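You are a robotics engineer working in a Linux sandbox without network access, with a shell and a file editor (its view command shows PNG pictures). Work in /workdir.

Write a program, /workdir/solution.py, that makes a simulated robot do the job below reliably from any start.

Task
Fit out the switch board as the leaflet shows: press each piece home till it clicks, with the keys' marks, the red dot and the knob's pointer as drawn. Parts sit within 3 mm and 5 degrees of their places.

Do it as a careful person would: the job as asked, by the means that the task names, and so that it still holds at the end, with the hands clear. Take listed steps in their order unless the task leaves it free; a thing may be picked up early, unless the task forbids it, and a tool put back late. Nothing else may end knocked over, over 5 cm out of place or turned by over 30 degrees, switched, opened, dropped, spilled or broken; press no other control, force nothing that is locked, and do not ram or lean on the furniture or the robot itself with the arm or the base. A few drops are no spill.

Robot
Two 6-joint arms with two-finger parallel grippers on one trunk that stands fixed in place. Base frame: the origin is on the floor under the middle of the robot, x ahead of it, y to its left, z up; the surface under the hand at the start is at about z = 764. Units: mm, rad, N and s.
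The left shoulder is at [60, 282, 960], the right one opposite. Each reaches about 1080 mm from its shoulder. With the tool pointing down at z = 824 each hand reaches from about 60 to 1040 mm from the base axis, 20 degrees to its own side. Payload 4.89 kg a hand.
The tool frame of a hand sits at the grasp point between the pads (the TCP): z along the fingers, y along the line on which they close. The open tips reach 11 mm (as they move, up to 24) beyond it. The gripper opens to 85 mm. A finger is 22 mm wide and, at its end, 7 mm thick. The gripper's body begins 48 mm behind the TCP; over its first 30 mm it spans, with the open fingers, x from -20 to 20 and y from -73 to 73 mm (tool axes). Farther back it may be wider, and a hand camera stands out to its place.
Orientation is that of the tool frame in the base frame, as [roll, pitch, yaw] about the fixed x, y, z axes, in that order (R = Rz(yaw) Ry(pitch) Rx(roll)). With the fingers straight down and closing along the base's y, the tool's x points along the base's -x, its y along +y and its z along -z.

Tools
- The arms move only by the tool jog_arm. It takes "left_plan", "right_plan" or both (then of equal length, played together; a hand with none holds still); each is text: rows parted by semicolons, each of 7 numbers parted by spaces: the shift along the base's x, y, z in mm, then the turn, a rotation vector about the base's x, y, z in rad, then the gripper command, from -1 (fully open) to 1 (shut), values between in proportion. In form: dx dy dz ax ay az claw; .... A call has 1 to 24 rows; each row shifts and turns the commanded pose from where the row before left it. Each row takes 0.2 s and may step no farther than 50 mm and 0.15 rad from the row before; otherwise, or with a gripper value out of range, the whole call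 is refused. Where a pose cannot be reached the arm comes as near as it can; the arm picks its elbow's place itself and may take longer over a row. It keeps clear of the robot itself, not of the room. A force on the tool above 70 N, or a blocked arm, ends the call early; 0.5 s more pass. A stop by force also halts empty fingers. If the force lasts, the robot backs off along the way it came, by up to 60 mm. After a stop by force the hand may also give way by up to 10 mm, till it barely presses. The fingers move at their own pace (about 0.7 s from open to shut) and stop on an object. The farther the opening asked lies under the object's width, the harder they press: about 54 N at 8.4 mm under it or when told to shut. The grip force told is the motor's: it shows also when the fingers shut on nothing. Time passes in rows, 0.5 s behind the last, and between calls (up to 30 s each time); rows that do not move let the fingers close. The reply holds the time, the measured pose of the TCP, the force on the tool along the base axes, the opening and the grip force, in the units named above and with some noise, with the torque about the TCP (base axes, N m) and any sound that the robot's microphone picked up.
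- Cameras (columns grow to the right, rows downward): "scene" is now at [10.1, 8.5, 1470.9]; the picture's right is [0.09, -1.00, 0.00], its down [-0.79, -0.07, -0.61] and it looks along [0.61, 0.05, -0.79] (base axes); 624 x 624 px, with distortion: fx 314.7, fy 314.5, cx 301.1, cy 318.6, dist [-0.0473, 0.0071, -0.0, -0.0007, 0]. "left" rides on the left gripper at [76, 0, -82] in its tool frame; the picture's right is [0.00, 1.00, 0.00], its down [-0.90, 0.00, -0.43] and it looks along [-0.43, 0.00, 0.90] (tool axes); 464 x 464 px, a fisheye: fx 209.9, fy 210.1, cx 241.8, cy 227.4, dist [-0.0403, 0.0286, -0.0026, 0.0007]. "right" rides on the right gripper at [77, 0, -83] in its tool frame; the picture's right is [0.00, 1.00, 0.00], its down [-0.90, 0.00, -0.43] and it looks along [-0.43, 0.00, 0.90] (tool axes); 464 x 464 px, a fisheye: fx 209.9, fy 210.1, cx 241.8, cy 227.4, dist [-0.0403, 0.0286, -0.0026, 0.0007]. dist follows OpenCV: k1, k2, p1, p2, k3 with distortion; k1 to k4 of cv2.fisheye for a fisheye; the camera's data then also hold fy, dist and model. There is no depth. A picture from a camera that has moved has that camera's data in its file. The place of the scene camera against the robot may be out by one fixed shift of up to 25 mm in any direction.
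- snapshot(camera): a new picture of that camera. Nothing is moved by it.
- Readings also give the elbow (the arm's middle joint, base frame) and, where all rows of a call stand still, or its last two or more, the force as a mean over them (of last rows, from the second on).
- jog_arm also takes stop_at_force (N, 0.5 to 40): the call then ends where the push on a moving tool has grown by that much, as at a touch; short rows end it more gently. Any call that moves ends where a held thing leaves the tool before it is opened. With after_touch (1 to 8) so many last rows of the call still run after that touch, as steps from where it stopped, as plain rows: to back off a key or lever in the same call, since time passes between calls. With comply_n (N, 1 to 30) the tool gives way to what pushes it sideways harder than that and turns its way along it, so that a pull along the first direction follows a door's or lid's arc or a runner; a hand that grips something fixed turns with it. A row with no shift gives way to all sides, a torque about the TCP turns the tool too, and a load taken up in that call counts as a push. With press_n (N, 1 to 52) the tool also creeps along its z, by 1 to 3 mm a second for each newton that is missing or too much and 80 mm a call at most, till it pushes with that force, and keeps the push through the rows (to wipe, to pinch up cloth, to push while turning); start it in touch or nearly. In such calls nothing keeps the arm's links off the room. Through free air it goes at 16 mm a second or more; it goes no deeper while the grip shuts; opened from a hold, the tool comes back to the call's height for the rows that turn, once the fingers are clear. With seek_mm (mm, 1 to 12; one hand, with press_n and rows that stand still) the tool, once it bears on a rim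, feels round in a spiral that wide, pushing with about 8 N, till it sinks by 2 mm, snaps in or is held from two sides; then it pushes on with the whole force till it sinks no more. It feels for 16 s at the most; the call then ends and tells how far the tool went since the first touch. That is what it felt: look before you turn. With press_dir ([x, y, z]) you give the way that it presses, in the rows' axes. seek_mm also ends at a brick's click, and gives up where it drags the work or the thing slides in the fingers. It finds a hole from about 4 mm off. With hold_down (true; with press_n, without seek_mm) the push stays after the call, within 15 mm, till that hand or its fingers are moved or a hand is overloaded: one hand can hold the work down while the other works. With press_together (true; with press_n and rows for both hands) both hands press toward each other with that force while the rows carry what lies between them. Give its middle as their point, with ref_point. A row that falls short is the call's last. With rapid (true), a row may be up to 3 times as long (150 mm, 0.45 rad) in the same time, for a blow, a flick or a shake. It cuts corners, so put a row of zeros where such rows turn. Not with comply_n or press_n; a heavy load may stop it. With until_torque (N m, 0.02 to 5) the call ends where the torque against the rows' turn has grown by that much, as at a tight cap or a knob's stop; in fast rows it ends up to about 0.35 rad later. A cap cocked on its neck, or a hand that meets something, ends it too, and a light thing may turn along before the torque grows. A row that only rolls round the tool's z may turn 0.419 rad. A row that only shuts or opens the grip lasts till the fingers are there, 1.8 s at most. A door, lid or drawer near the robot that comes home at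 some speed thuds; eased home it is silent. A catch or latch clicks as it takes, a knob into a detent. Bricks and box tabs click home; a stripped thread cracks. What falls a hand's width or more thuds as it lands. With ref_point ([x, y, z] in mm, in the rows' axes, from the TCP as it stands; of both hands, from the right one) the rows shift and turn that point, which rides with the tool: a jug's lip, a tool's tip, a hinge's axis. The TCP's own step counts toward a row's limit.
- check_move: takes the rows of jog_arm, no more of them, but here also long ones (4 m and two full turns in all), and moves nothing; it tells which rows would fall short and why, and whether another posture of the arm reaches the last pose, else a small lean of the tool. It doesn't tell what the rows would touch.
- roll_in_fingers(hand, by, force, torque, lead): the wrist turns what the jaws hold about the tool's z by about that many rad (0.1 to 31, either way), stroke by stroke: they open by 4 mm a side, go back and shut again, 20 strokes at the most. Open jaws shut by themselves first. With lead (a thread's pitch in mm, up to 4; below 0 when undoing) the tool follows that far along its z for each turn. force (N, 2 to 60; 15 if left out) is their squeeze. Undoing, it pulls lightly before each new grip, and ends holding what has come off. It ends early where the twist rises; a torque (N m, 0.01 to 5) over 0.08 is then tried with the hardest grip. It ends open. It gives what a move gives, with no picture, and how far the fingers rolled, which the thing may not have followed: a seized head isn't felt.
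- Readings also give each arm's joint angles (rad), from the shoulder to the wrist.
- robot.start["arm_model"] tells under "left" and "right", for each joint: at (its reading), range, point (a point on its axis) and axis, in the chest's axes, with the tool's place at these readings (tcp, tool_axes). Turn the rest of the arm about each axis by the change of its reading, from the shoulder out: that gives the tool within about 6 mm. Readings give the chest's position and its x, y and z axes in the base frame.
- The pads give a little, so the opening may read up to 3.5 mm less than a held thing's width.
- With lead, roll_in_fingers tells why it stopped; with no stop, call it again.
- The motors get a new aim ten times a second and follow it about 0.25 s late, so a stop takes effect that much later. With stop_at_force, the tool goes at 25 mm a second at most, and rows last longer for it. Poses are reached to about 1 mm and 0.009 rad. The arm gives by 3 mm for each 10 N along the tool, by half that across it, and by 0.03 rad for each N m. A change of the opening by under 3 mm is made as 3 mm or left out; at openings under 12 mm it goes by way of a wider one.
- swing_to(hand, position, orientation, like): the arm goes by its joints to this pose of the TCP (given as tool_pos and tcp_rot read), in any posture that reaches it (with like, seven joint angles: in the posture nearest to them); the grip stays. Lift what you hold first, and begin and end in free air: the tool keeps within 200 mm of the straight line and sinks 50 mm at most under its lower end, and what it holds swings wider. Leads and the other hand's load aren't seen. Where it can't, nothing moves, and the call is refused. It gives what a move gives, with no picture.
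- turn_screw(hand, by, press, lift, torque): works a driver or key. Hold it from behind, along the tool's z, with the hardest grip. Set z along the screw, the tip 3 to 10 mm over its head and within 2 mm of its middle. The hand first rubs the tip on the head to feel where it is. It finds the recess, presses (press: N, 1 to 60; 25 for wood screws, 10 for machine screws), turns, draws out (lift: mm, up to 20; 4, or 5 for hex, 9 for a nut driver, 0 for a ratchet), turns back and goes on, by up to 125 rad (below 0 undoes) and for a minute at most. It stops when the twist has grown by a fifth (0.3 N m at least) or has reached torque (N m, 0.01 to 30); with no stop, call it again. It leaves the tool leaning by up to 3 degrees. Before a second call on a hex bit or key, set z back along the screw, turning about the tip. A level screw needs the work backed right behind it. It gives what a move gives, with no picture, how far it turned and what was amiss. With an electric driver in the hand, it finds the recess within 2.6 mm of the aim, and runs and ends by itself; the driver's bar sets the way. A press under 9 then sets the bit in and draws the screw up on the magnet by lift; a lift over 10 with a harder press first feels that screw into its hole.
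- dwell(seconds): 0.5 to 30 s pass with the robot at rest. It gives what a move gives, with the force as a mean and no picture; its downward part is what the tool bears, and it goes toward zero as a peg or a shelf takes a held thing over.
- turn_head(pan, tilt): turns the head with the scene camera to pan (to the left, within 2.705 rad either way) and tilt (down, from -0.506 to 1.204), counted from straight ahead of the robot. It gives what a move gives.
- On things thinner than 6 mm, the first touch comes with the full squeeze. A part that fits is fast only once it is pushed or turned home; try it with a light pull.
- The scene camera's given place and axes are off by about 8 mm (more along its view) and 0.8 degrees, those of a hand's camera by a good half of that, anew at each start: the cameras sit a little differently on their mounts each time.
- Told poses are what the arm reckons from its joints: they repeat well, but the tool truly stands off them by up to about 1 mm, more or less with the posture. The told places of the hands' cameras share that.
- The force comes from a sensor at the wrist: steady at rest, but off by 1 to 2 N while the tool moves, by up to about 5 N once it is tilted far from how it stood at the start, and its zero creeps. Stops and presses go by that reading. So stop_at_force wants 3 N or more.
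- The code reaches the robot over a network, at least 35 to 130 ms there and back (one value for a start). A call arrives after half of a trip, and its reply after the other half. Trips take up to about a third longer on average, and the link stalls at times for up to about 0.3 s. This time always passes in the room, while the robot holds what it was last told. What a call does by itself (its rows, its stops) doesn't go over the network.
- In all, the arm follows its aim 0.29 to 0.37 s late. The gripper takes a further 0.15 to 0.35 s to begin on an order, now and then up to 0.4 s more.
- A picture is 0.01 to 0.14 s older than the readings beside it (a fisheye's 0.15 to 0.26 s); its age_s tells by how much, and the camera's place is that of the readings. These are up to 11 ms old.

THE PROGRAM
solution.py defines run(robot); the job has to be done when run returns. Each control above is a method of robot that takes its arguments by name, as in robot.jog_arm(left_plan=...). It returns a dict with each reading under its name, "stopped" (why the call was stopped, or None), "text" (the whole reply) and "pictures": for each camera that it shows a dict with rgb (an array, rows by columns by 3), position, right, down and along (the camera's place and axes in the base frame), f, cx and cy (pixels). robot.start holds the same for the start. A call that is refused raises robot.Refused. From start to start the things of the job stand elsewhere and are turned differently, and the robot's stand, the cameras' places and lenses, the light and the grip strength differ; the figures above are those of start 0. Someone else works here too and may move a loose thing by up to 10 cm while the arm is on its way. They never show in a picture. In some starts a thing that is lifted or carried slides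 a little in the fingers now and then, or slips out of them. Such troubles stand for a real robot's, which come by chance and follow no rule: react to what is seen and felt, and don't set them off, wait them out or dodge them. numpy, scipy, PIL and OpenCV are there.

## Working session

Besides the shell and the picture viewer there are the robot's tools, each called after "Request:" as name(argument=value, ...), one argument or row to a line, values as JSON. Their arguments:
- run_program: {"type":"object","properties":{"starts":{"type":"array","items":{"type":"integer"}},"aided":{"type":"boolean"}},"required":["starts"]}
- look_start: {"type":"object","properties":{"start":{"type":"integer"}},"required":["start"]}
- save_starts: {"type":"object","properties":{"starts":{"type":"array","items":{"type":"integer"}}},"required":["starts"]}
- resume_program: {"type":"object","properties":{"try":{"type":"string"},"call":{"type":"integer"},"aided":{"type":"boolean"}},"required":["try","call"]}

Start 0 reads:
t: 0.0
left_tool_pos: [520.6, 286.7, 1088.3]
left_tcp_rot: [3.142, 0.0, 3.14]
left_contact_force: [0.0, 0.0, 0.0]
left_torque: [0.0, 0.0, 0.0]
left_finger_gap: 85.0
left_grasp_force: 0.1
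left_joint angles: [-0.002, -0.065, 0.0, 1.773, 1.709, 1.571, -0.002]
left_elbow: [31.9, 412.9, 1383.9]
right_tool_pos: [606.3, -178.3, 1026.8]
right_tcp_rot: [-3.142, 0.0, 3.142]
right_contact_force: [0.0, 0.0, 0.0]
right_torque: [0.0, 0.0, 0.0]
right_finger_gap: 85.0
right_grasp_force: 0.1
right_joint angles: [0.19, 0.248, 0.0, 1.59, 1.838, 1.571, 0.19]
right_elbow: [161.0, -393.9, 1371.9]
chest position: [-0.2, -0.1, 960.0]
chest axes: [[1.0, -0.0002, 0.0], [0.0002, 1.0, 0.0], [0.0, 0.0, 1.0]]
head pan, tilt: [0.089, 0.913]
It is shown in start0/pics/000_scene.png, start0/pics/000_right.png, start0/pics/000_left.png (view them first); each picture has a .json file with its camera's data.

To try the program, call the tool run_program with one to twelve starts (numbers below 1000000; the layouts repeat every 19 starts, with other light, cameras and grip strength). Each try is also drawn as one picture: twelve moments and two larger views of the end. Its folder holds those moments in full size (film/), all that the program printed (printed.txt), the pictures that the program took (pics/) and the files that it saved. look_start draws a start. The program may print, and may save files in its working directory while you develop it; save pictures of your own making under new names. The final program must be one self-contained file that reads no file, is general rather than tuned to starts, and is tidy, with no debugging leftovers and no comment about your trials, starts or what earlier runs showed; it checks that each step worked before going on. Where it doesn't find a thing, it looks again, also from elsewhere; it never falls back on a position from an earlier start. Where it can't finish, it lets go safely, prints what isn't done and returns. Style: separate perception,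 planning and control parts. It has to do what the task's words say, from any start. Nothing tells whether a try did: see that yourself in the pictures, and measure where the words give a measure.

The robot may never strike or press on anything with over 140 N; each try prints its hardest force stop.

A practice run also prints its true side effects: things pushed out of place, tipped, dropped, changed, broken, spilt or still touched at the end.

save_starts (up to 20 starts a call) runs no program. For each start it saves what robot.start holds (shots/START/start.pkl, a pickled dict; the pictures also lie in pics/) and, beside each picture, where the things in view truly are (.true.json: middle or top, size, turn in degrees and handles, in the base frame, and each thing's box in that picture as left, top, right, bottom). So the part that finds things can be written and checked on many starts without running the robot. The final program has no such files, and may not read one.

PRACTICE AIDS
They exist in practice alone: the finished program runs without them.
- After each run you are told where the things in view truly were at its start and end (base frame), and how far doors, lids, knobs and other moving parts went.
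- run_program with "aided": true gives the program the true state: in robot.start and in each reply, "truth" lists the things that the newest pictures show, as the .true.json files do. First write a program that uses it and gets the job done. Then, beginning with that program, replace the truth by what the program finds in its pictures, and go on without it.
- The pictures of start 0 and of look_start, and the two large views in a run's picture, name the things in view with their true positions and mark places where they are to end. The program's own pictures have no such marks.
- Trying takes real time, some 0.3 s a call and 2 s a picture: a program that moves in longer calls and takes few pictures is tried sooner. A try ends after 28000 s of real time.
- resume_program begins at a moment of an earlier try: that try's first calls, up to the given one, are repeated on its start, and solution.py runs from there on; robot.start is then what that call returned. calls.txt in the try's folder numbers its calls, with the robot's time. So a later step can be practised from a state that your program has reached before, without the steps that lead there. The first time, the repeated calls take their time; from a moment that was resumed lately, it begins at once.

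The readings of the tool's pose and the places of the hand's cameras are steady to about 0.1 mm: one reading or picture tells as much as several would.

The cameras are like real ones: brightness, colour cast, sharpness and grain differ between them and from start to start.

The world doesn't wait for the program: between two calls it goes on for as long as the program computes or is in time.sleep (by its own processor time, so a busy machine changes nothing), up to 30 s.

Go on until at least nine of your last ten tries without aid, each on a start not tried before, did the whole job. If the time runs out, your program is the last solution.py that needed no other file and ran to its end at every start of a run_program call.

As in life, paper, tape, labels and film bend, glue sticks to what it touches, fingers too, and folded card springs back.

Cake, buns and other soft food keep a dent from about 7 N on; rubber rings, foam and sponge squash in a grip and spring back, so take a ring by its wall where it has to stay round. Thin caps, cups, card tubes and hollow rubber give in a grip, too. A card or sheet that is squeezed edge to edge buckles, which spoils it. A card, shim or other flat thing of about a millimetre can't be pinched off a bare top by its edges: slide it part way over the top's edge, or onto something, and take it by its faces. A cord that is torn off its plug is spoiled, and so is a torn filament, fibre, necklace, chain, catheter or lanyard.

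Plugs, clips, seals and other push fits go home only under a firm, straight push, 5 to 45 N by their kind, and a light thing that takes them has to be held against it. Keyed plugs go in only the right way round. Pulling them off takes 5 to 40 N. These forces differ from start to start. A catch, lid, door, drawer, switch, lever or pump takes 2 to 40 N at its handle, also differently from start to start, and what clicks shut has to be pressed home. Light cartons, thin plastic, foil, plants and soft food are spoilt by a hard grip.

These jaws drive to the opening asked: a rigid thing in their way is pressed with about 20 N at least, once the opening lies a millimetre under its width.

```bash
cd /workdir; ls -laR . | head -50; cat start0/pics/*.json; nproc; free -g; python3 -c "import cv2, scipy, numpy; print(cv2.__version__, scipy.__version__, numpy.__version__)"
```

```text
.:
total 16
drwxr-xr-x  4 agent agent 4096 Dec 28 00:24 .
drwxr-xr-x 22 root  root  4096 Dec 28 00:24 ..
drwxr-xr-x  2 agent agent 4096 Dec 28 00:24 pics
drwxr-xr-x  3 agent agent 4096 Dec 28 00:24 start0

./pics:
total 8
drwxr-xr-x 2 agent agent 4096 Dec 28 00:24 .
drwxr-xr-x 4 agent agent 4096 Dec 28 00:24 ..

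./start0:
total 12
drwxr-xr-x 3 agent agent 4096 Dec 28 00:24 .
drwxr-xr-x 4 agent agent 4096 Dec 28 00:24 ..
drwxr-xr-x 2 agent agent 4096 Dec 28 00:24 pics

./start0/pics:
total 1160
drwxr-xr-x 2 agent agent   4096 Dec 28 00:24 .
drwxr-xr-x 3 agent agent   4096 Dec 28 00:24 ..
-rw-r--r-- 1 agent agent    271 Jan  1  1970 000_left.json
-rw-r--r-- 1 agent agent 279463 Jan  1  1970 000_left.png
-rw-r--r-- 1 agent agent    271 Jan  1  1970 000_right.json
-rw-r--r-- 1 agent agent 268265 Jan  1  1970 000_right.png
-rw-r--r-- 1 agent agent    270 Jan  1  1970 000_scene.json
-rw-r--r-- 1 agent agent 613554 Jan  1  1970 000_scene.png
{"position": [444.3, 287.3, 1170.7], "right": [0.0021, 1.0, 0.0004], "down": [0.9033, -0.0021, 0.4291], "along": [0.4291, -0.0005, -0.9033], "f": 209.9, "cx": 241.8, "cy": 227.4, "fy": 210.1, "dist": [-0.0403, 0.0286, -0.0026, 0.0007], "model": "fisheye", "age_s": 0.185}{"position": [529.2, -178.3, 1109.9], "right": [0.0013, 1.0, 0.0009], "down": [0.9035, -0.0015, 0.4288], "along": [0.4288, 0.0003, -0.9035], "f": 209.9, "cx": 241.8, "cy": 227.4, "fy": 210.1, "dist": [-0.0403, 0.0286, -0.0026, 0.0007], "model": "fisheye", "age_s": 0.225}{"position": [10.1, 8.5, 1470.9], "right": [0.0882, -0.9961, 0.0], "down": [-0.7886, -0.0698, -0.6109], "along": [0.6085, 0.0539, -0.7917], "f": 314.7, "cx": 301.1, "cy": 318.6, "fy": 314.5, "dist": [-0.0473, 0.0071, -0.0, -0.0007, 0], "model": "radial", "age_s": 0.031}2
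               total        used        free      shared  buff/cache   available
Mem:               3           0           3           0           0           3
Swap:              0           0           0
4.12.0 1.16.1 2.3.5
```

View /workdir/start0/pics/000_scene.png

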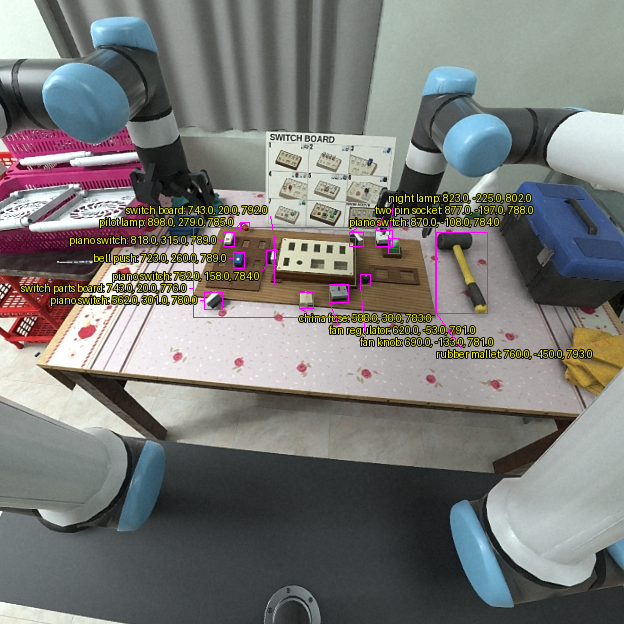

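View /workdir/start0/pics/000_right.png

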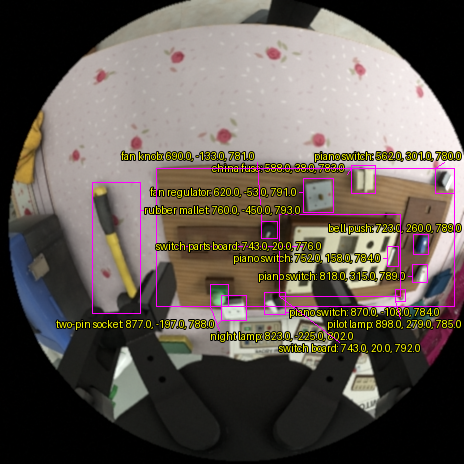

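View /workdir/start0/pics/000_left.png

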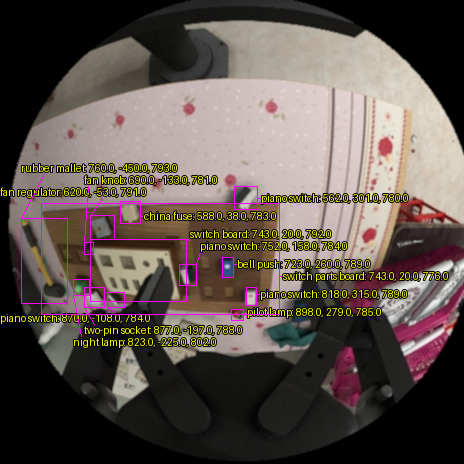

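Request:
save_starts(
  starts=[0,1,2,3,4,5,6,7,8,9,10,11,12,13,14,15,16,17,18],
)

```text
shots/0: start.pkl, pics/000_scene.true.json, pics/000_right.true.json, pics/000_left.true.json
shots/1: start.pkl, pics/000_scene.true.json, pics/000_right.true.json, pics/000_left.true.json
shots/2: start.pkl, pics/000_scene.true.json, pics/000_right.true.json, pics/000_left.true.json
shots/3: start.pkl, pics/000_scene.true.json, pics/000_right.true.json, pics/000_left.true.json
shots/4: start.pkl, pics/000_scene.true.json, pics/000_right.true.json, pics/000_left.true.json
shots/5: start.pkl, pics/000_scene.true.json, pics/000_right.true.json, pics/000_left.true.json
shots/6: start.pkl, pics/000_scene.true.json, pics/000_right.true.json, pics/000_left.true.json
shots/7: start.pkl, pics/000_scene.true.json, pics/000_right.true.json, pics/000_left.true.json
shots/8: start.pkl, pics/000_scene.true.json, pics/000_right.true.json, pics/000_left.true.json
shots/9: start.pkl, pics/000_scene.true.json, pics/000_right.true.json, pics/000_left.true.json
shots/10: start.pkl, pics/000_scene.true.json, pics/000_right.true.json, pics/000_left.true.json
shots/11: start.pkl, pics/000_scene.true.json, pics/000_right.true.json, pics/000_left.true.json
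shots/12: start.pkl, pics/000_scene.true.json, pics/000_right.true.json, pics/000_left.true.json
shots/13: start.pkl, pics/000_scene.true.json, pics/000_right.true.json, pics/000_left.true.json
shots/14: start.pkl, pics/000_scene.true.json, pics/000_right.true.json, pics/000_left.true.json
shots/15: start.pkl, pics/000_scene.true.json, pics/000_right.true.json, pics/000_left.true.json
shots/16: start.pkl, pics/000_scene.true.json, pics/000_right.true.json, pics/000_left.true.json
shots/17: start.pkl, pics/000_scene.true.json, pics/000_right.true.json, pics/000_left.true.json
shots/18: start.pkl, pics/000_scene.true.json, pics/000_right.true.json, pics/000_left.true.json
```

```bash
cd /workdir; ls -R shots | head -40; cat shots/0/pics/*scene.true.json
```

```text
shots:
0
1
10
11
12
13
14
15
16
17
18
2
3
4
5
6
7
8
9

shots/0:
pics
start.pkl

shots/0/pics:
000_left.json
000_left.png
000_left.true.json
000_right.json
000_right.png
000_right.true.json
000_scene.json
000_scene.png
000_scene.true.json

shots/1:
pics
start.pkl

{"time_s": 0.0, "things": [{"name": "piano switch", "centre": [818.0, 315.0, 789.0], "size": [24.0, 44.0, 34.0], "yaw": -90.0, "tilt": 0, "foot_top_z": [772.0, 806.0], "box": [223, 232, 234, 246]}, {"name": "piano switch", "centre": [752.0, 158.0, 784.0], "size": [24.0, 44.0, 34.0], "yaw": 90.0, "tilt": 80, "foot_top_z": [769.0, 799.0], "box": [266, 250, 277, 265]}, {"name": "piano switch", "centre": [870.0, -108.0, 784.0], "size": [24.0, 44.0, 34.0], "yaw": 115.0, "tilt": 90, "foot_top_z": [772.0, 796.0], "box": [349, 232, 363, 246]}, {"name": "piano switch", "centre": [562.0, 301.0, 780.0], "size": [24.0, 44.0, 34.0], "yaw": -173.0, "tilt": 78, "foot_top_z": [761.0, 800.0], "box": [204, 292, 222, 309]}, {"name": "bell push", "centre": [723.0, 260.0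, 789.0], "size": [24.0, 44.0, 34.0], "yaw": -90.0, "tilt": 0, "foot_top_z": [772.0, 806.0], "box": [233, 252, 244, 268]}, {"name": "china fuse", "centre": [588.0, 38.0, 783.0], "size": [22.0, 44.0, 37.0], "yaw": 111.0, "tilt": 90, "foot_top_z": [772.0, 794.0], "box": [299, 292, 313, 308]}, {"name": "pilot lamp", "centre": [898.0, 279.0, 785.0], "size": [25.0, 25.0, 36.0], "yaw": -48.0, "tilt": 90, "foot_top_z": [768.0, 802.0], "box": [240, 222, 249, 231]}, {"name": "fan regulator", "centre": [620.0, -53.0, 791.0], "size": [46.0, 46.0, 38.0], "yaw": 12.0, "tilt": 0, "foot_top_z": [772.0, 810.0], "box": [329, 284, 348, 302]}, {"name": "two-pin socket", "centre": [877.0, -197.0, 788.0], "size": [46.0, 46.0, 33.0], "yaw": 100.0, "tilt": 0, "foot_top_z": [772.0, 805.0], "box": [375, 230, 392, 246]}, {"name": "fan knob", "centre": [690.0, -133.0, 781.0], "size": [26.0, 26.0, 18.0], "yaw": -105.0, "tilt": 0, "foot_top_z": [772.0, 790.0], "box": [360, 274, 370, 285]}, {"name": "night lamp", "centre": [823.0, -225.0, 802.0], "size": [34.0, 26.0, 59.0], "yaw": -90.0, "tilt": 0, "foot_top_z": [773.0, 832.0], "box": [388, 238, 399, 253]}, {"name": "switch board", "centre": [743.0, 20.0, 792.0], "size": [238.0, 158.0, 40.0], "yaw": -90.0, "tilt": 0, "foot_top_z": [772.0, 812.0], "box": [274, 237, 355, 285]}, {"name": "switch parts board", "centre": [743.0, 20.0, 776.0], "size": [700.0, 330.0, 24.0], "yaw": -90.0, "tilt": 0, "foot_top_z": [764.0, 788.0], "box": [193, 227, 435, 317]}, {"name": "rubber mallet", "centre": [760.0, -450.0, 793.0], "size": [319.0, 101.0, 58.0], "yaw": 6.0, "tilt": 0, "foot_top_z": [764.0, 822.0], "handles": [[660.0, -461.0, 779.0]], "box": [436, 232, 487, 313]}]}
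```

```bash
cd /workdir; cat > show_truth.py <<'E'
import json,sys
for s in sys.argv[1:]:
    d=json.load(open(f'shots/{s}/pics/000_scene.true.json'))
    print('start',s)
    for t in d['things']:
        print('  %-20s'%t['name'],t['centre'],t['size'],t['yaw'],t['tilt'],t['foot_top_z'],{k:v for k,v in t.items() if k not in('name','centre','size','yaw','tilt','foot_top_z','box')} or '')
E
python3 show_truth.py 1 2 3 4 5 6
python3 - <<'E'
import pickle
d=pickle.load(open('shots/0/start.pkl','rb'))
for k,v in d.items():
    if k=='pictures':
        for c,p in v.items(): print(c,{a:(b if a!='rgb' else b.shape) for a,b in p.items()})
    else: print(k,v)
E
python3 - <<'E'
import cv2
im=cv2.imread('/workdir/shots/0/pics/000_scene.png')
cv2.imwrite('/workdir/pics/a.png',cv2.resize(im[120:330,180:450],None,fx=5,fy=5,interpolation=cv2.INTER_CUBIC))
E
```

```text
start 1
  piano switch         [818.0, 315.0, 789.0] [24.0, 44.0, 34.0] -90.0 0 [772.0, 806.0] 
  piano switch         [900.0, 145.0, 784.0] [24.0, 44.0, 34.0] 14.0 90 [772.0, 796.0] 
  piano switch         [818.0, 205.0, 789.0] [24.0, 44.0, 34.0] -90.0 0 [772.0, 806.0] 
  piano switch         [583.0, 321.0, 784.0] [24.0, 44.0, 34.0] -64.0 90 [772.0, 796.0] 
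  bell push            [881.0, 285.0, 784.0] [24.0, 44.0, 34.0] -22.0 90 [772.0, 796.0] 
  china fuse           [723.0, 205.0, 790.0] [22.0, 44.0, 37.0] -90.0 0 [772.0, 809.0] 
  pilot lamp           [583.0, 241.0, 784.0] [25.0, 25.0, 36.0] -32.0 90 [772.0, 797.0] 
  fan regulator        [723.0, -185.0, 791.0] [46.0, 46.0, 38.0] -90.0 0 [772.0, 810.0] 
  two-pin socket       [862.0, -223.0, 788.0] [46.0, 46.0, 33.0] -87.0 0 [772.0, 805.0] 
  fan knob             [644.0, -179.0, 781.0] [26.0, 26.0, 18.0] 47.0 0 [772.0, 790.0] 
  night lamp           [599.0, -70.0, 784.0] [34.0, 26.0, 59.0] 123.0 88 [771.0, 798.0] 
  rubber mallet        [760.0, -450.0, 793.0] [319.0, 101.0, 58.0] 6.0 0 [764.0, 822.0] {'handles': [[660.0, -461.0, 779.0]]}
  switch board         [743.0, 20.0, 792.0] [238.0, 158.0, 40.0] -90.0 0 [772.0, 812.0] 
  switch parts board   [743.0, 20.0, 776.0] [700.0, 330.0, 24.0] -90.0 0 [764.0, 788.0] 
stopped None
text t: 0.0
left_tool_pos: [520.6, 286.7, 1088.3]
left_tcp_rot: [3.142, 0.0, 3.14]
left_contact_force: [0.0, 0.0, 0.0]
left_torque: [0.0, 0.0, 0.0]
left_finger_gap: 85.0
left_grasp_force: 0.1
left_joint angles: [-0.002, -0.065, 0.0, 1.773, 1.709, 1.571, -0.002]
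left_elbow: [31.9, 412.9, 1383.9]
right_tool_pos: [606.3, -178.3, 1026.8]
right_tcp_rot: [-3.142, 0.0, 3.142]
right_contact_force: [0.0, 0.0, 0.0]
right_torque: [0.0, 0.0, 0.0]
right_finger_gap: 85.0
right_grasp_force: 0.1
right_joint angles: [0.19, 0.248, 0.0, 1.59, 1.838, 1.571, 0.19]
right_elbow: [161.0, -393.9, 1371.9]
chest position: [-0.2, -0.1, 960.0]
chest axes: [[1.0, -0.0002, 0.0], [0.0002, 1.0, 0.0], [0.0, 0.0, 1.0]]
head pan, tilt: [0.089, 0.913]
t 0.0
left_tool_pos [520.6, 286.7, 1088.3]
left_tcp_rot [3.142, 0.0, 3.14]
left_contact_force [0.0, 0.0, 0.0]
left_torque [0.0, 0.0, 0.0]
left_finger_gap 85.0
left_grasp_force 0.1
left_joint angles [-0.002, -0.065, 0.0, 1.773, 1.709, 1.571, -0.002]
left_elbow [31.9, 412.9, 1383.9]
right_tool_pos [606.3, -178.3, 1026.8]
right_tcp_rot [-3.142, 0.0, 3.142]
right_contact_force [0.0, 0.0, 0.0]
right_torque [0.0, 0.0, 0.0]
right_finger_gap 85.0
right_grasp_force 0.1
right_joint angles [0.19, 0.248, 0.0, 1.59, 1.838, 1.571, 0.19]
right_elbow [161.0, -393.9, 1371.9]
chest position [-0.2, -0.1, 960.0]
chest axes [[1.0, -0.0002, 0.0], [0.0002, 1.0, 0.0], [0.0, 0.0, 1.0]]
head pan, tilt [0.089, 0.913]
scene {'position': array([  10.1,    8.5, 1470.9]), 'right': array([ 0.0882, -0.9961,  0.    ]), 'down': array([-0.7886, -0.0698, -0.6109]), 'along': array([ 0.6085,  0.0539, -0.7917]), 'f': 314.7, 'cx': 301.1, 'cy': 318.6, 'fy': 314.5, 'dist': array([-0.0473,  0.0071, -0.    , -0.0007,  0.    ]), 'model': 'radial', 'age_s': 0.031, 'rgb': (624, 624, 3)}
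right {'position': array([ 529.2, -178.3, 1109.9]), 'right': array([1.3e-03, 1.0e+00, 9.0e-04]), 'down': array([ 0.9035, -0.0015,  0.4288]), 'along': array([ 4.288e-01,  3.000e-04, -9.035e-01]), 'f': 209.9, 'cx': 241.8, 'cy': 227.4, 'fy': 210.1, 'dist': array([-0.0403,  0.0286, -0.0026,  0.0007]), 'model': 'fisheye', 'age_s': 0.225, 'rgb': (464, 464, 3)}
left {'position': array([ 444.3,  287.3, 1170.7]), 'right': array([2.1e-03, 1.0e+00, 4.0e-04]), 'down': array([ 0.9033, -0.0021,  0.4291]), 'along': array([ 4.291e-01, -5.000e-04, -9.033e-01]), 'f': 209.9, 'cx': 241.8, 'cy': 227.4, 'fy': 210.1, 'dist': array([-0.0403,  0.0286, -0.0026,  0.0007]), 'model': 'fisheye', 'age_s': 0.185, 'rgb': (464, 464, 3)}
arm_model {'left': {'at': [-0.00157, -0.06545, 0.0, 1.7736, 1.7085, 1.57149, -0.00227], 'range': [[-2.96706, 2.96706], [-1.65806, 1.95477], [0.0, 0.0], [0.03491, 2.86234], [-1.15192, 4.76475], [-2.96706, 2.96706], [-3.05433, 3.05433]], 'point': [[60.0, 420.0, 0.0], [60.2, 282.0, 0.0], [60.2, 282.0, 0.0], [32.2, 413.0, 424.1], [420.5, 413.5, 370.4], [420.7, 286.5, 370.4], [520.7, 286.7, 270.4]], 'axis': [[0.0, 0.0, -1.0], [-0.0015, 1.0, 0.0], [0.0, 0.0, 0.0], [-0.0015, 1.0, 0.0], [0.0015, -1.0, 0.0], [1.0, 0.0015, 0.0002], [-0.0002, -0.0006, 1.0]], 'slides': [False, False, False, False, False, False, False], 'tcp': [520.8, 286.8, 128.3], 'tool_axes': [[-1.0, 0.0007, -0.0002], [0.0007, 1.0, 0.0006], [0.0002, 0.0006, -1.0]]}, 'right': {'at': [0.18972, 0.24766, 0.0, 1.58982, 1.83748, 1.56992, 0.18972], 'range': [[-2.96706, 2.96706], [-1.65806, 1.95477], [0.0, 0.0], [0.03491, 2.86234], [-1.15192, 4.76475], [-2.96706, 2.96706], [-3.05433, 3.05433]], 'point': [[60.0, -420.0, 0.0], [34.0, -284.5, 0.0], [34.0, -284.5, 0.0], [161.0, -393.5, 412.0], [532.3, -322.1, 308.7], [508.4, -197.4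, 308.7], [606.6, -178.5, 208.7]], 'axis': [[0.0, 0.0, 1.0], [-0.1886, 0.982, 0.0], [0.0, 0.0, 0.0], [-0.1886, 0.982, 0.0], [0.1886, -0.982, 0.0], [-0.982, -0.1886, 0.0], [-0.0002, 0.0008, -1.0]], 'slides': [False, False, False, False, False, False, False], 'tcp': [606.6, -178.4, 66.7], 'tool_axes': [[-1.0, 0.0, 0.0002], [0.0, 1.0, 0.0008], [-0.0002, 0.0008, -1.0]]}}Traceback (most recent call last):
  File "/workdir/show_truth.py", line 6, in <module>
    print('  %-20s'%t['name'],t['centre'],t['size'],t['yaw'],t['tilt'],t['foot_top_z'],{k:v for k,v in t.items() if k not in('name','centre','size','yaw','tilt','foot_top_z','box')} or '')
                                          ~^^^^^^^^
KeyError: 'size'
```

View /workdir/pics/a.png

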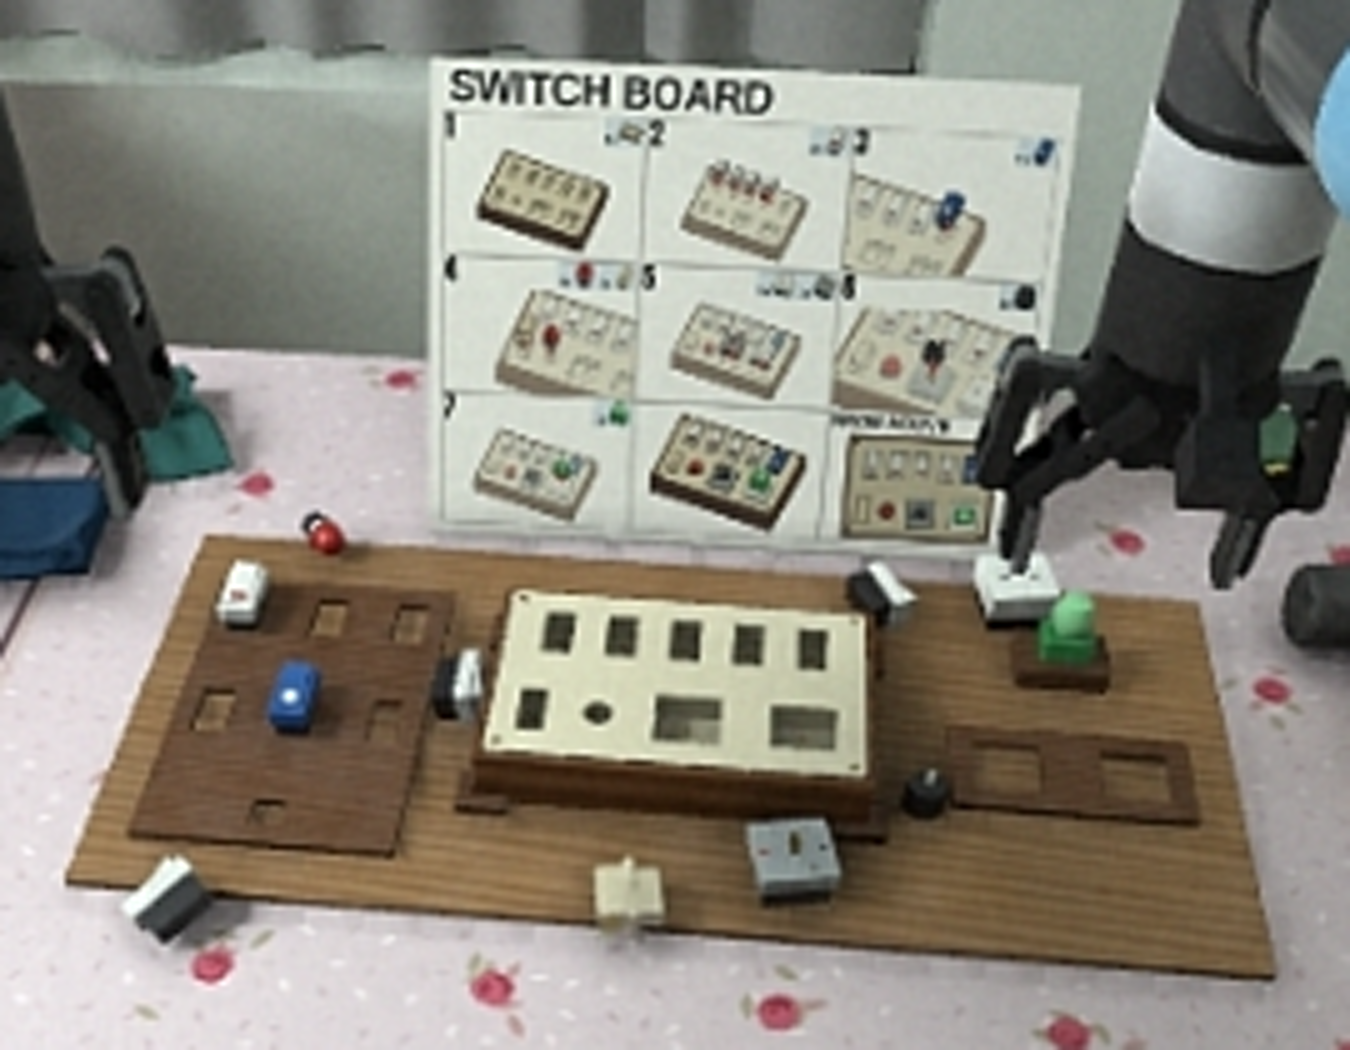

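```bash
cd /workdir; cat > show_truth.py <<'E'
import json,sys
for s in sys.argv[1:]:
    d=json.load(open(f'shots/{s}/pics/000_scene.true.json'))
    print('start',s)
    for t in d['things']:
        if 'size' not in t: print('  ',t); continue
        print('  %-18s'%t['name'],[int(x) for x in t['centre']],int(t['yaw']),t['tilt'],[int(x) for x in t['foot_top_z']])
E
python3 show_truth.py 2 3 4 5 6 7 8 9 10 11 12 13 14 15 16 17 18
python3 - <<'E'
import cv2, numpy as np
ims=[cv2.imread(f'/workdir/shots/{s}/pics/000_scene.png') for s in range(19)]
for k in range(0,19,6):
    g=ims[k:k+6]
    while len(g)<6: g.append(np.zeros_like(ims[0]))
    cv2.imwrite(f'/workdir/pics/m{k}.png',np.vstack([np.hstack(g[:3]),np.hstack(g[3:])]))
E
```

```text
start 2
  piano switch       [788, 324, 784] -3 90 [772, 796]
  piano switch       [718, 260, 789] 90 0 [772, 806]
  piano switch       [795, 231, 784] 115 90 [772, 796]
  piano switch       [623, 315, 789] 90 0 [772, 806]
  bell push          [623, 260, 789] -90 0 [772, 806]
  china fuse         [504, 80, 783] 28 90 [772, 794]
  pilot lamp         [504, 243, 785] 166 103 [768, 801]
  fan regulator      [518, -155, 791] 155 0 [772, 810]
  two-pin socket     [819, -223, 786] -28 15 [762, 810]
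  fan knob           [512, -262, 781] -10 0 [772, 790]
  night lamp         [518, -76, 784] -84 88 [771, 798]
   {'name': 'blue cloth', 'centre': [800.0, 495.0, 776.0], 'corners': [[850.0, 450.0, 768.0], [850.0, 549.0, 776.0], [735.0, 524.0, 773.0], [756.0, 441.0, 788.0]], 'top_z': 797.0, 'own_corners': [[755.0, 543.0, 767.0], [751.0, 534.0, 773.0], [735.0, 524.0, 773.0], [753.0, 542.0, 785.0]], 'lies_open': 0.29, 'box': [155, 242, 191, 266]}
  switch board       [643, 20, 792] -90 0 [772, 812]
  switch parts board [643, 20, 776] -90 0 [764, 788]
   {'name': 'teal cloth', 'centre': [935.0, 488.0, 785.0], 'corners': [[1000.0, 426.0, 776.0], [949.0, 603.0, 769.0], [901.0, 587.0, 770.0], [894.0, 369.0, 769.0]], 'top_z': 820.0, 'own_corners': [[965.0, 506.0, 767.0], [1000.0, 426.0, 776.0], [894.0, 369.0, 769.0], [901.0, 587.0, 770.0]], 'lies_open': 0.3, 'box': [158, 217, 216, 245]}
  white side panel   [752, 757, 871] -77 14 [816, 927]
start 3
  piano switch       [871, 286, 784] 11 90 [772, 796]
  piano switch       [885, 209, 784] 112 90 [772, 796]
  piano switch       [853, 14, 784] 179 90 [772, 796]
  piano switch       [567, 280, 778] -179 108 [762, 795]
  bell push          [723, 210, 789] -90 0 [772, 806]
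  china fuse         [723, 155, 790] -90 0 [772, 809]
  pilot lamp         [638, 210, 790] -90 0 [772, 808]
  fan regulator      [569, -137, 789] -97 19 [763, 815]
  two-pin socket     [880, -303, 788] 165 0 [772, 805]
  fan knob           [906, -240, 781] -27 0 [772, 790]
  night lamp         [643, -329, 784] -171 88 [771, 798]
  switch board       [743, -30, 792] -90 0 [772, 812]
  switch parts board [743, -30, 776] -90 0 [764, 788]
start 4
  piano switch       [818, 315, 789] -90 0 [772, 806]
  piano switch       [884, 186, 784] -146 90 [772, 796]
  piano switch       [889, 62, 784] -179 90 [772, 796]
  piano switch       [886, 316, 784] -69 90 [772, 796]
  bell push          [723, 260, 789] -90 0 [772, 806]
  china fuse         [558, 37, 776] 172 105 [760, 791]
  pilot lamp         [580, 301, 784] 79 90 [772, 797]
  fan regulator      [589, -141, 791] -27 0 [772, 810]
  two-pin socket     [568, -221, 786] 29 15 [762, 810]
  fan knob           [918, -259, 778] -172 23 [763, 792]
  night lamp         [827, -282, 784] 53 88 [771, 798]
  switch board       [743, 20, 792] -90 0 [772, 812]
  switch parts board [743, 20, 776] -90 0 [764, 788]
start 5
  piano switch       [783, 233, 784] 64 90 [772, 796]
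  piano switch       [776, 39, 784] -16 90 [772, 796]
  piano switch       [773, 122, 784] -127 90 [772, 796]
  piano switch       [623, 265, 789] 90 0 [772, 806]
  bell push          [623, 210, 789] -90 0 [772, 806]
  china fuse         [445, -24, 775] -33 90 [764, 786]
  pilot lamp         [497, 195, 784] 137 90 [772, 797]
  fan regulator      [551, -287, 791] 167 0 [772, 810]
  two-pin socket     [486, -332, 788] 7 0 [772, 805]
  fan knob           [486, -167, 781] 0 0 [772, 790]
  night lamp         [531, -83, 784] -85 88 [771, 798]
  rubber mallet      [660, -500, 793] 6 0 [764, 822]
  switch board       [643, -30, 792] -90 0 [772, 812]
  switch parts board [643, -30, 776] -90 0 [764, 788]
   {'name': 'right tool box catch', 'centre': [638.0, -677.0, 896.0], 'handles': [[638.0, -670.0, 913.0]], 'moves': 'turns', 'axis': [-1.0, 0.0, 0.0], 'pivot': [638.0, -683.0, 866.0], 'now': 0.0, 'shut_open': [0.0, 100.0], 'box': [467, 276, 482, 295]}
   {'name': 'spray bottle trigger', 'centre': [967.0, -566.0, 989.0], 'handles': [[965.0, -559.0, 984.0]], 'moves': 'turns', 'axis': [-0.94, -0.34, 0.0], 'pivot': [969.0, -570.0, 1012.0], 'now': -0.0, 'shut_open': [0.0, 20.0], 'box': [403, 205, 411, 218]}
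start 6
  piano switch       [828, 270, 784] 152 90 [772, 796]
  piano switch       [809, -65, 784] 100 90 [772, 796]
  piano switch       [847, 133, 784] 139 90 [772, 796]
  piano switch       [518, 250, 781] -162 100 [763, 799]
  bell push          [509, 187, 776] 175 80 [761, 791]
  china fuse         [469, 77, 775] 149 90 [764, 786]
  pilot lamp         [588, 210, 790] -90 0 [772, 808]
  fan regulator      [835, -325, 791] -6 0 [772, 810]
  two-pin socket     [570, -170, 788] -61 0 [772, 805]
  fan knob           [679, -241, 781] 82 0 [772, 790]
  night lamp         [821, -233, 784] -4 88 [771, 798]
  switch board       [693, -30, 792] -90 0 [772, 812]
  switch parts board [693, -30, 776] -90 0 [764, 788]
   {'name': 'blue cloth', 'centre': [850.0, 445.0, 776.0], 'corners': [[900.0, 400.0, 768.0], [899.0, 499.0, 776.0], [785.0, 474.0, 773.0], [806.0, 391.0, 788.0]], 'top_z': 797.0, 'own_corners': [[805.0, 494.0, 767.0], [800.0, 484.0, 773.0], [785.0, 474.0, 773.0], [802.0, 492.0, 785.0]], 'lies_open': 0.29, 'box': [183, 239, 218, 262]}
start 7
  piano switch       [779, 269, 784] 8 90 [772, 796]
  piano switch       [798, 165, 784] 6 90 [772, 796]
  piano switch       [786, 91, 784] 155 90 [772, 796]
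  piano switch       [623, 265, 789] 90 0 [772, 806]
  bell push          [623, 210, 789] -90 0 [772, 806]
  china fuse         [469, 11, 780] 180 69 [760, 800]
  pilot lamp         [424, 190, 777] 39 100 [760, 793]
  fan regulator      [816, -253, 790] -111 17 [762, 817]
  two-pin socket     [505, -289, 788] 24 0 [772, 805]
  fan knob           [469, -187, 778] -70 26 [762, 793]
  night lamp         [559, -220, 784] -83 88 [771, 798]
  switch board       [643, -30, 792] -90 0 [772, 812]
   {'name': 'blue cloth', 'centre': [800.0, 445.0, 776.0], 'corners': [[850.0, 400.0, 768.0], [850.0, 499.0, 776.0], [735.0, 474.0, 773.0], [756.0, 391.0, 788.0]], 'top_z': 797.0, 'own_corners': [[755.0, 493.0, 767.0], [751.0, 484.0, 773.0], [735.0, 474.0, 773.0], [753.0, 492.0, 785.0]], 'lies_open': 0.29, 'box': [160, 266, 194, 290]}
  switch parts board [643, -30, 776] -90 0 [764, 788]
  rubber mallet      [660, -500, 793] 6 0 [764, 822]
   {'name': 'teal cloth', 'centre': [935.0, 438.0, 785.0], 'corners': [[1000.0, 376.0, 776.0], [949.0, 553.0, 769.0], [901.0, 537.0, 770.0], [894.0, 319.0, 769.0]], 'top_z': 820.0, 'own_corners': [[965.0, 456.0, 767.0], [1000.0, 376.0, 776.0], [894.0, 319.0, 769.0], [901.0, 537.0, 770.0]], 'lies_open': 0.3, 'box': [161, 243, 216, 268]}
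start 8
  piano switch       [877, 172, 784] 13 90 [772, 796]
  piano switch       [895, -81, 784] 164 90 [772, 796]
  piano switch       [876, -168, 784] 40 90 [772, 796]
  piano switch       [723, 215, 789] 90 0 [772, 806]
  bell push          [723, 160, 789] -90 0 [772, 806]
  china fuse         [536, -69, 775] 75 90 [764, 786]
  pilot lamp         [619, -136, 784] -122 90 [772, 797]
  fan regulator      [906, -372, 791] -135 0 [772, 810]
  two-pin socket     [723, -365, 788] -90 0 [772, 805]
  fan knob           [612, -247, 781] 91 0 [772, 790]
  night lamp         [882, -271, 784] -83 88 [771, 798]
  switch board       [743, -80, 792] -90 0 [772, 812]
  rubber mallet      [760, -550, 793] 6 0 [764, 822]
  switch parts board [743, -80, 776] -90 0 [764, 788]
   {'name': 'right tool box catch', 'centre': [738.0, -727.0, 896.0], 'handles': [[738.0, -720.0, 913.0]], 'moves': 'turns', 'axis': [-1.0, 0.0, 0.0], 'pivot': [738.0, -733.0, 866.0], 'now': 0.0, 'shut_open': [0.0, 100.0], 'box': [490, 273, 505, 289]}
start 9
  piano switch       [718, 365, 789] -90 0 [772, 806]
  piano switch       [779, 302, 784] 23 90 [772, 796]
  piano switch       [796, 94, 784] 140 90 [772, 796]
  piano switch       [623, 365, 789] 90 0 [772, 806]
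  bell push          [623, 310, 789] -90 0 [772, 806]
  china fuse         [516, 40, 783] 6 90 [772, 794]
  pilot lamp         [498, 325, 784] 82 100 [767, 802]
  fan regulator      [567, -100, 791] 79 0 [772, 810]
  two-pin socket     [623, -215, 788] -90 0 [772, 805]
  fan knob           [777, -197, 781] 89 0 [772, 790]
  night lamp         [496, -83, 784] -29 88 [771, 798]
   {'name': 'blue cloth', 'centre': [800.0, 545.0, 776.0], 'corners': [[850.0, 500.0, 768.0], [849.0, 599.0, 776.0], [735.0, 574.0, 773.0], [756.0, 491.0, 788.0]], 'top_z': 797.0, 'own_corners': [[755.0, 594.0, 767.0], [750.0, 584.0, 773.0], [735.0, 574.0, 773.0], [752.0, 592.0, 785.0]], 'lies_open': 0.29, 'box': [119, 231, 159, 257]}
   {'name': 'teal cloth', 'centre': [935.0, 539.0, 785.0], 'corners': [[1000.0, 476.0, 776.0], [949.0, 653.0, 769.0], [901.0, 637.0, 770.0], [894.0, 420.0, 769.0]], 'top_z': 820.0, 'own_corners': [[965.0, 556.0, 767.0], [1000.0, 476.0, 776.0], [894.0, 420.0, 769.0], [901.0, 637.0, 770.0]], 'lies_open': 0.3, 'box': [124, 203, 187, 233]}
  switch board       [643, 70, 792] -90 0 [772, 812]
  switch parts board [643, 70, 776] -90 0 [764, 788]
  switch leaflet     [934, 112, 897] -89 0 [764, 1029]
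start 10
  piano switch       [872, 313, 784] -2 90 [772, 796]
  piano switch       [818, 260, 789] 90 0 [772, 806]
  piano switch       [856, 45, 784] 163 90 [772, 796]
  piano switch       [723, 315, 789] 90 0 [772, 806]
  bell push          [723, 260, 789] -90 0 [772, 806]
  china fuse         [602, 6, 783] 127 90 [772, 794]
  pilot lamp         [601, 298, 784] 127 100 [767, 802]
  fan regulator      [852, -283, 791] 154 0 [772, 810]
  two-pin socket     [648, -272, 788] 153 0 [772, 805]
  fan knob           [592, -113, 781] -150 0 [772, 790]
  night lamp         [653, -158, 784] 145 88 [771, 798]
  switch board       [743, 20, 792] -90 0 [772, 812]
  switch parts board [743, 20, 776] -90 0 [764, 788]
start 11
  piano switch       [718, 315, 789] -90 0 [772, 806]
  piano switch       [772, 151, 784] 84 90 [772, 796]
  piano switch       [803, -30, 784] 4 90 [772, 796]
  piano switch       [623, 315, 789] 90 0 [772, 806]
  bell push          [816, 327, 782] -30 93 [764, 800]
  china fuse         [533, 102, 783] -10 90 [772, 794]
  pilot lamp         [538, 260, 790] -90 0 [772, 808]
  fan regulator      [511, -146, 791] 126 0 [772, 810]
  two-pin socket     [694, -278, 788] -90 0 [772, 805]
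  fan knob           [675, -171, 781] -55 0 [772, 790]
  night lamp         [826, -228, 779] -123 74 [759, 800]
  switch board       [643, 20, 792] -90 0 [772, 812]
   {'name': 'blue cloth', 'centre': [800.0, 495.0, 776.0], 'corners': [[850.0, 450.0, 768.0], [850.0, 549.0, 776.0], [735.0, 524.0, 773.0], [756.0, 441.0, 788.0]], 'top_z': 797.0, 'own_corners': [[755.0, 543.0, 767.0], [751.0, 534.0, 773.0], [735.0, 524.0, 773.0], [753.0, 542.0, 785.0]], 'lies_open': 0.29, 'box': [138, 313, 175, 339]}
  switch parts board [643, 20, 776] -90 0 [764, 788]
start 12
  piano switch       [802, 274, 784] 15 90 [772, 796]
  piano switch       [761, 8, 784] -142 90 [772, 796]
  piano switch       [765, -96, 784] -53 90 [772, 796]
  piano switch       [623, 265, 789] 90 0 [772, 806]
  bell push          [462, 189, 780] -139 89 [764, 796]
  china fuse         [445, 84, 775] -72 90 [764, 786]
  pilot lamp         [538, 210, 790] -90 0 [772, 808]
  fan regulator      [535, -204, 791] -24 0 [772, 810]
  two-pin socket     [623, -315, 788] -90 0 [772, 805]
  fan knob           [515, -95, 781] -135 0 [772, 790]
  night lamp         [519, -138, 784] -2 88 [771, 798]
  rubber mallet      [660, -500, 793] 6 0 [764, 822]
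  switch board       [643, -30, 792] -90 0 [772, 812]
  switch parts board [643, -30, 776] -90 0 [764, 788]
   {'name': 'spray bottle trigger', 'centre': [967.0, -566.0, 989.0], 'handles': [[965.0, -559.0, 984.0]], 'moves': 'turns', 'axis': [-0.94, -0.34, 0.0], 'pivot': [969.0, -570.0, 1012.0], 'now': -0.0, 'shut_open': [0.0, 20.0], 'box': [452, 179, 463, 194]}
   {'name': 'right tool box catch', 'centre': [638.0, -677.0, 896.0], 'handles': [[638.0, -670.0, 913.0]], 'moves': 'turns', 'axis': [-1.0, 0.0, 0.0], 'pivot': [638.0, -683.0, 866.0], 'now': 0.0, 'shut_open': [0.0, 100.0], 'box': [517, 263, 536, 285]}
start 13
  piano switch       [768, 215, 789] -90 0 [772, 806]
  piano switch       [850, 113, 784] 28 90 [772, 796]
  piano switch       [838, 34, 784] -109 90 [772, 796]
  piano switch       [673, 215, 789] 90 0 [772, 806]
  bell push          [850, 197, 784] 143 90 [772, 796]
  china fuse         [507, -15, 775] 171 103 [761, 790]
  pilot lamp         [573, -136, 785] -168 90 [767, 802]
  fan regulator      [869, -339, 788] 4 18 [763, 814]
  two-pin socket     [570, -307, 788] -31 0 [772, 805]
  fan knob           [522, -164, 779] -40 34 [761, 797]
  night lamp         [550, -233, 784] 132 88 [771, 798]
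  switch board       [693, -80, 792] -90 0 [772, 812]
  switch parts board [693, -80, 776] -90 0 [764, 788]
  rubber mallet      [710, -550, 793] 6 0 [764, 822]
start 14
  piano switch       [818, 315, 789] -90 0 [772, 806]
  piano switch       [868, 67, 784] 144 90 [772, 796]
  piano switch       [851, -107, 784] 4 90 [772, 796]
  piano switch       [723, 315, 789] 90 0 [772, 806]
  bell push          [907, 277, 784] 179 90 [772, 796]
  china fuse         [597, -3, 783] 77 90 [772, 794]
  pilot lamp         [591, 311, 784] -22 90 [772, 797]
  fan regulator      [817, -281, 791] 90 0 [772, 810]
  two-pin socket     [609, -101, 788] -37 0 [772, 805]
  fan knob           [568, -248, 778] 91 24 [764, 791]
  night lamp         [867, -269, 784] 88 88 [771, 798]
  switch board       [743, 20, 792] -90 0 [772, 812]
  switch parts board [743, 20, 776] -90 0 [764, 788]
start 15
  piano switch       [843, 243, 784] -173 90 [772, 796]
  piano switch       [837, 90, 784] 38 90 [772, 796]
  piano switch       [740, -191, 784] -128 90 [772, 796]
  piano switch       [513, 201, 780] 180 76 [761, 799]
  bell push          [673, 210, 789] -90 0 [772, 806]
  china fuse         [540, 107, 783] -85 90 [772, 794]
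  pilot lamp         [504, 258, 776] -155 100 [759, 794]
  fan regulator      [532, -170, 791] 122 0 [772, 810]
  two-pin socket     [830, -261, 788] -67 0 [772, 805]
  fan knob           [580, -87, 781] 117 0 [772, 790]
  night lamp         [807, -329, 784] -35 88 [771, 798]
  switch board       [693, -30, 792] -90 0 [772, 812]
  switch parts board [693, -30, 776] -90 0 [764, 788]
  rubber mallet      [710, -500, 793] 6 0 [764, 822]
   {'name': 'blue cloth', 'centre': [850.0, 445.0, 776.0], 'corners': [[900.0, 400.0, 768.0], [900.0, 499.0, 776.0], [785.0, 474.0, 773.0], [806.0, 391.0, 788.0]], 'top_z': 797.0, 'own_corners': [[805.0, 493.0, 767.0], [801.0, 484.0, 773.0], [785.0, 474.0, 773.0], [803.0, 492.0, 785.0]], 'lies_open': 0.29, 'box': [122, 304, 156, 330]}
  switch leaflet     [985, 16, 897] -93 0 [764, 1029]
start 16
  piano switch       [895, 399, 784] 171 90 [772, 796]
  piano switch       [884, 327, 784] 55 90 [772, 796]
  piano switch       [818, 305, 789] -90 0 [772, 806]
  piano switch       [723, 415, 789] 90 0 [772, 806]
  bell push          [570, 379, 782] 150 92 [764, 800]
  china fuse         [628, 147, 783] -91 90 [772, 794]
  pilot lamp         [638, 360, 790] -90 0 [772, 808]
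  fan regulator      [653, -47, 791] -106 0 [772, 810]
  two-pin socket     [598, 62, 788] 30 0 [772, 805]
  fan knob           [587, -46, 781] -52 0 [772, 790]
  night lamp         [790, -83, 784] -59 88 [771, 798]
  switch board       [743, 120, 792] -90 0 [772, 812]
  switch parts board [743, 120, 776] -90 0 [764, 788]
start 17
  piano switch       [786, 288, 784] -43 90 [772, 796]
  piano switch       [784, 178, 784] -159 90 [772, 796]
  piano switch       [801, -99, 784] 175 90 [772, 796]
  piano switch       [623, 315, 789] 90 0 [772, 806]
  bell push          [623, 260, 789] -90 0 [772, 806]
  china fuse         [414, 174, 775] -174 90 [764, 786]
  pilot lamp         [494, -41, 785] 24 90 [769, 800]
  fan regulator      [787, -183, 791] 119 0 [772, 810]
  two-pin socket     [719, -285, 788] -160 0 [772, 805]
  fan knob           [571, -140, 781] -52 0 [772, 790]
  night lamp         [467, -172, 781] -119 105 [759, 804]
  switch board       [643, 20, 792] -90 0 [772, 812]
  switch parts board [643, 20, 776] -90 0 [764, 788]
  rubber mallet      [660, -450, 793] 6 0 [764, 822]
   {'name': 'right tool box catch', 'centre': [638.0, -627.0, 896.0], 'handles': [[638.0, -620.0, 913.0]], 'moves': 'turns', 'axis': [-1.0, 0.0, 0.0], 'pivot': [638.0, -633.0, 866.0], 'now': 0.0, 'shut_open': [0.0, 100.0], 'box': [538, 255, 559, 280]}
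start 18
  piano switch       [768, 265, 789] -90 0 [772, 806]
  piano switch       [832, 7, 784] 74 90 [772, 796]
  piano switch       [842, 68, 784] -118 90 [772, 796]
  piano switch       [851, 250, 784] 58 90 [772, 796]
  bell push          [673, 210, 789] -90 0 [772, 806]
  china fuse         [516, 42, 780] 172 75 [760, 800]
  pilot lamp         [531, 205, 785] 95 90 [768, 801]
  fan regulator      [761, -327, 791] 78 0 [772, 810]
  two-pin socket     [550, -182, 788] -179 0 [772, 805]
  fan knob           [570, -97, 781] -70 0 [772, 790]
  night lamp         [857, -289, 784] -137 87 [769, 799]
  switch board       [693, -30, 792] -90 0 [772, 812]
   {'name': 'blue cloth', 'centre': [850.0, 445.0, 776.0], 'corners': [[900.0, 400.0, 768.0], [899.0, 499.0, 776.0], [785.0, 474.0, 773.0], [806.0, 391.0, 788.0]], 'top_z': 797.0, 'own_corners': [[805.0, 494.0, 767.0], [800.0, 484.0, 773.0], [785.0, 474.0, 773.0], [802.0, 492.0, 785.0]], 'lies_open': 0.29, 'box': [160, 279, 192, 302]}
  switch parts board [693, -30, 776] -90 0 [764, 788]
```

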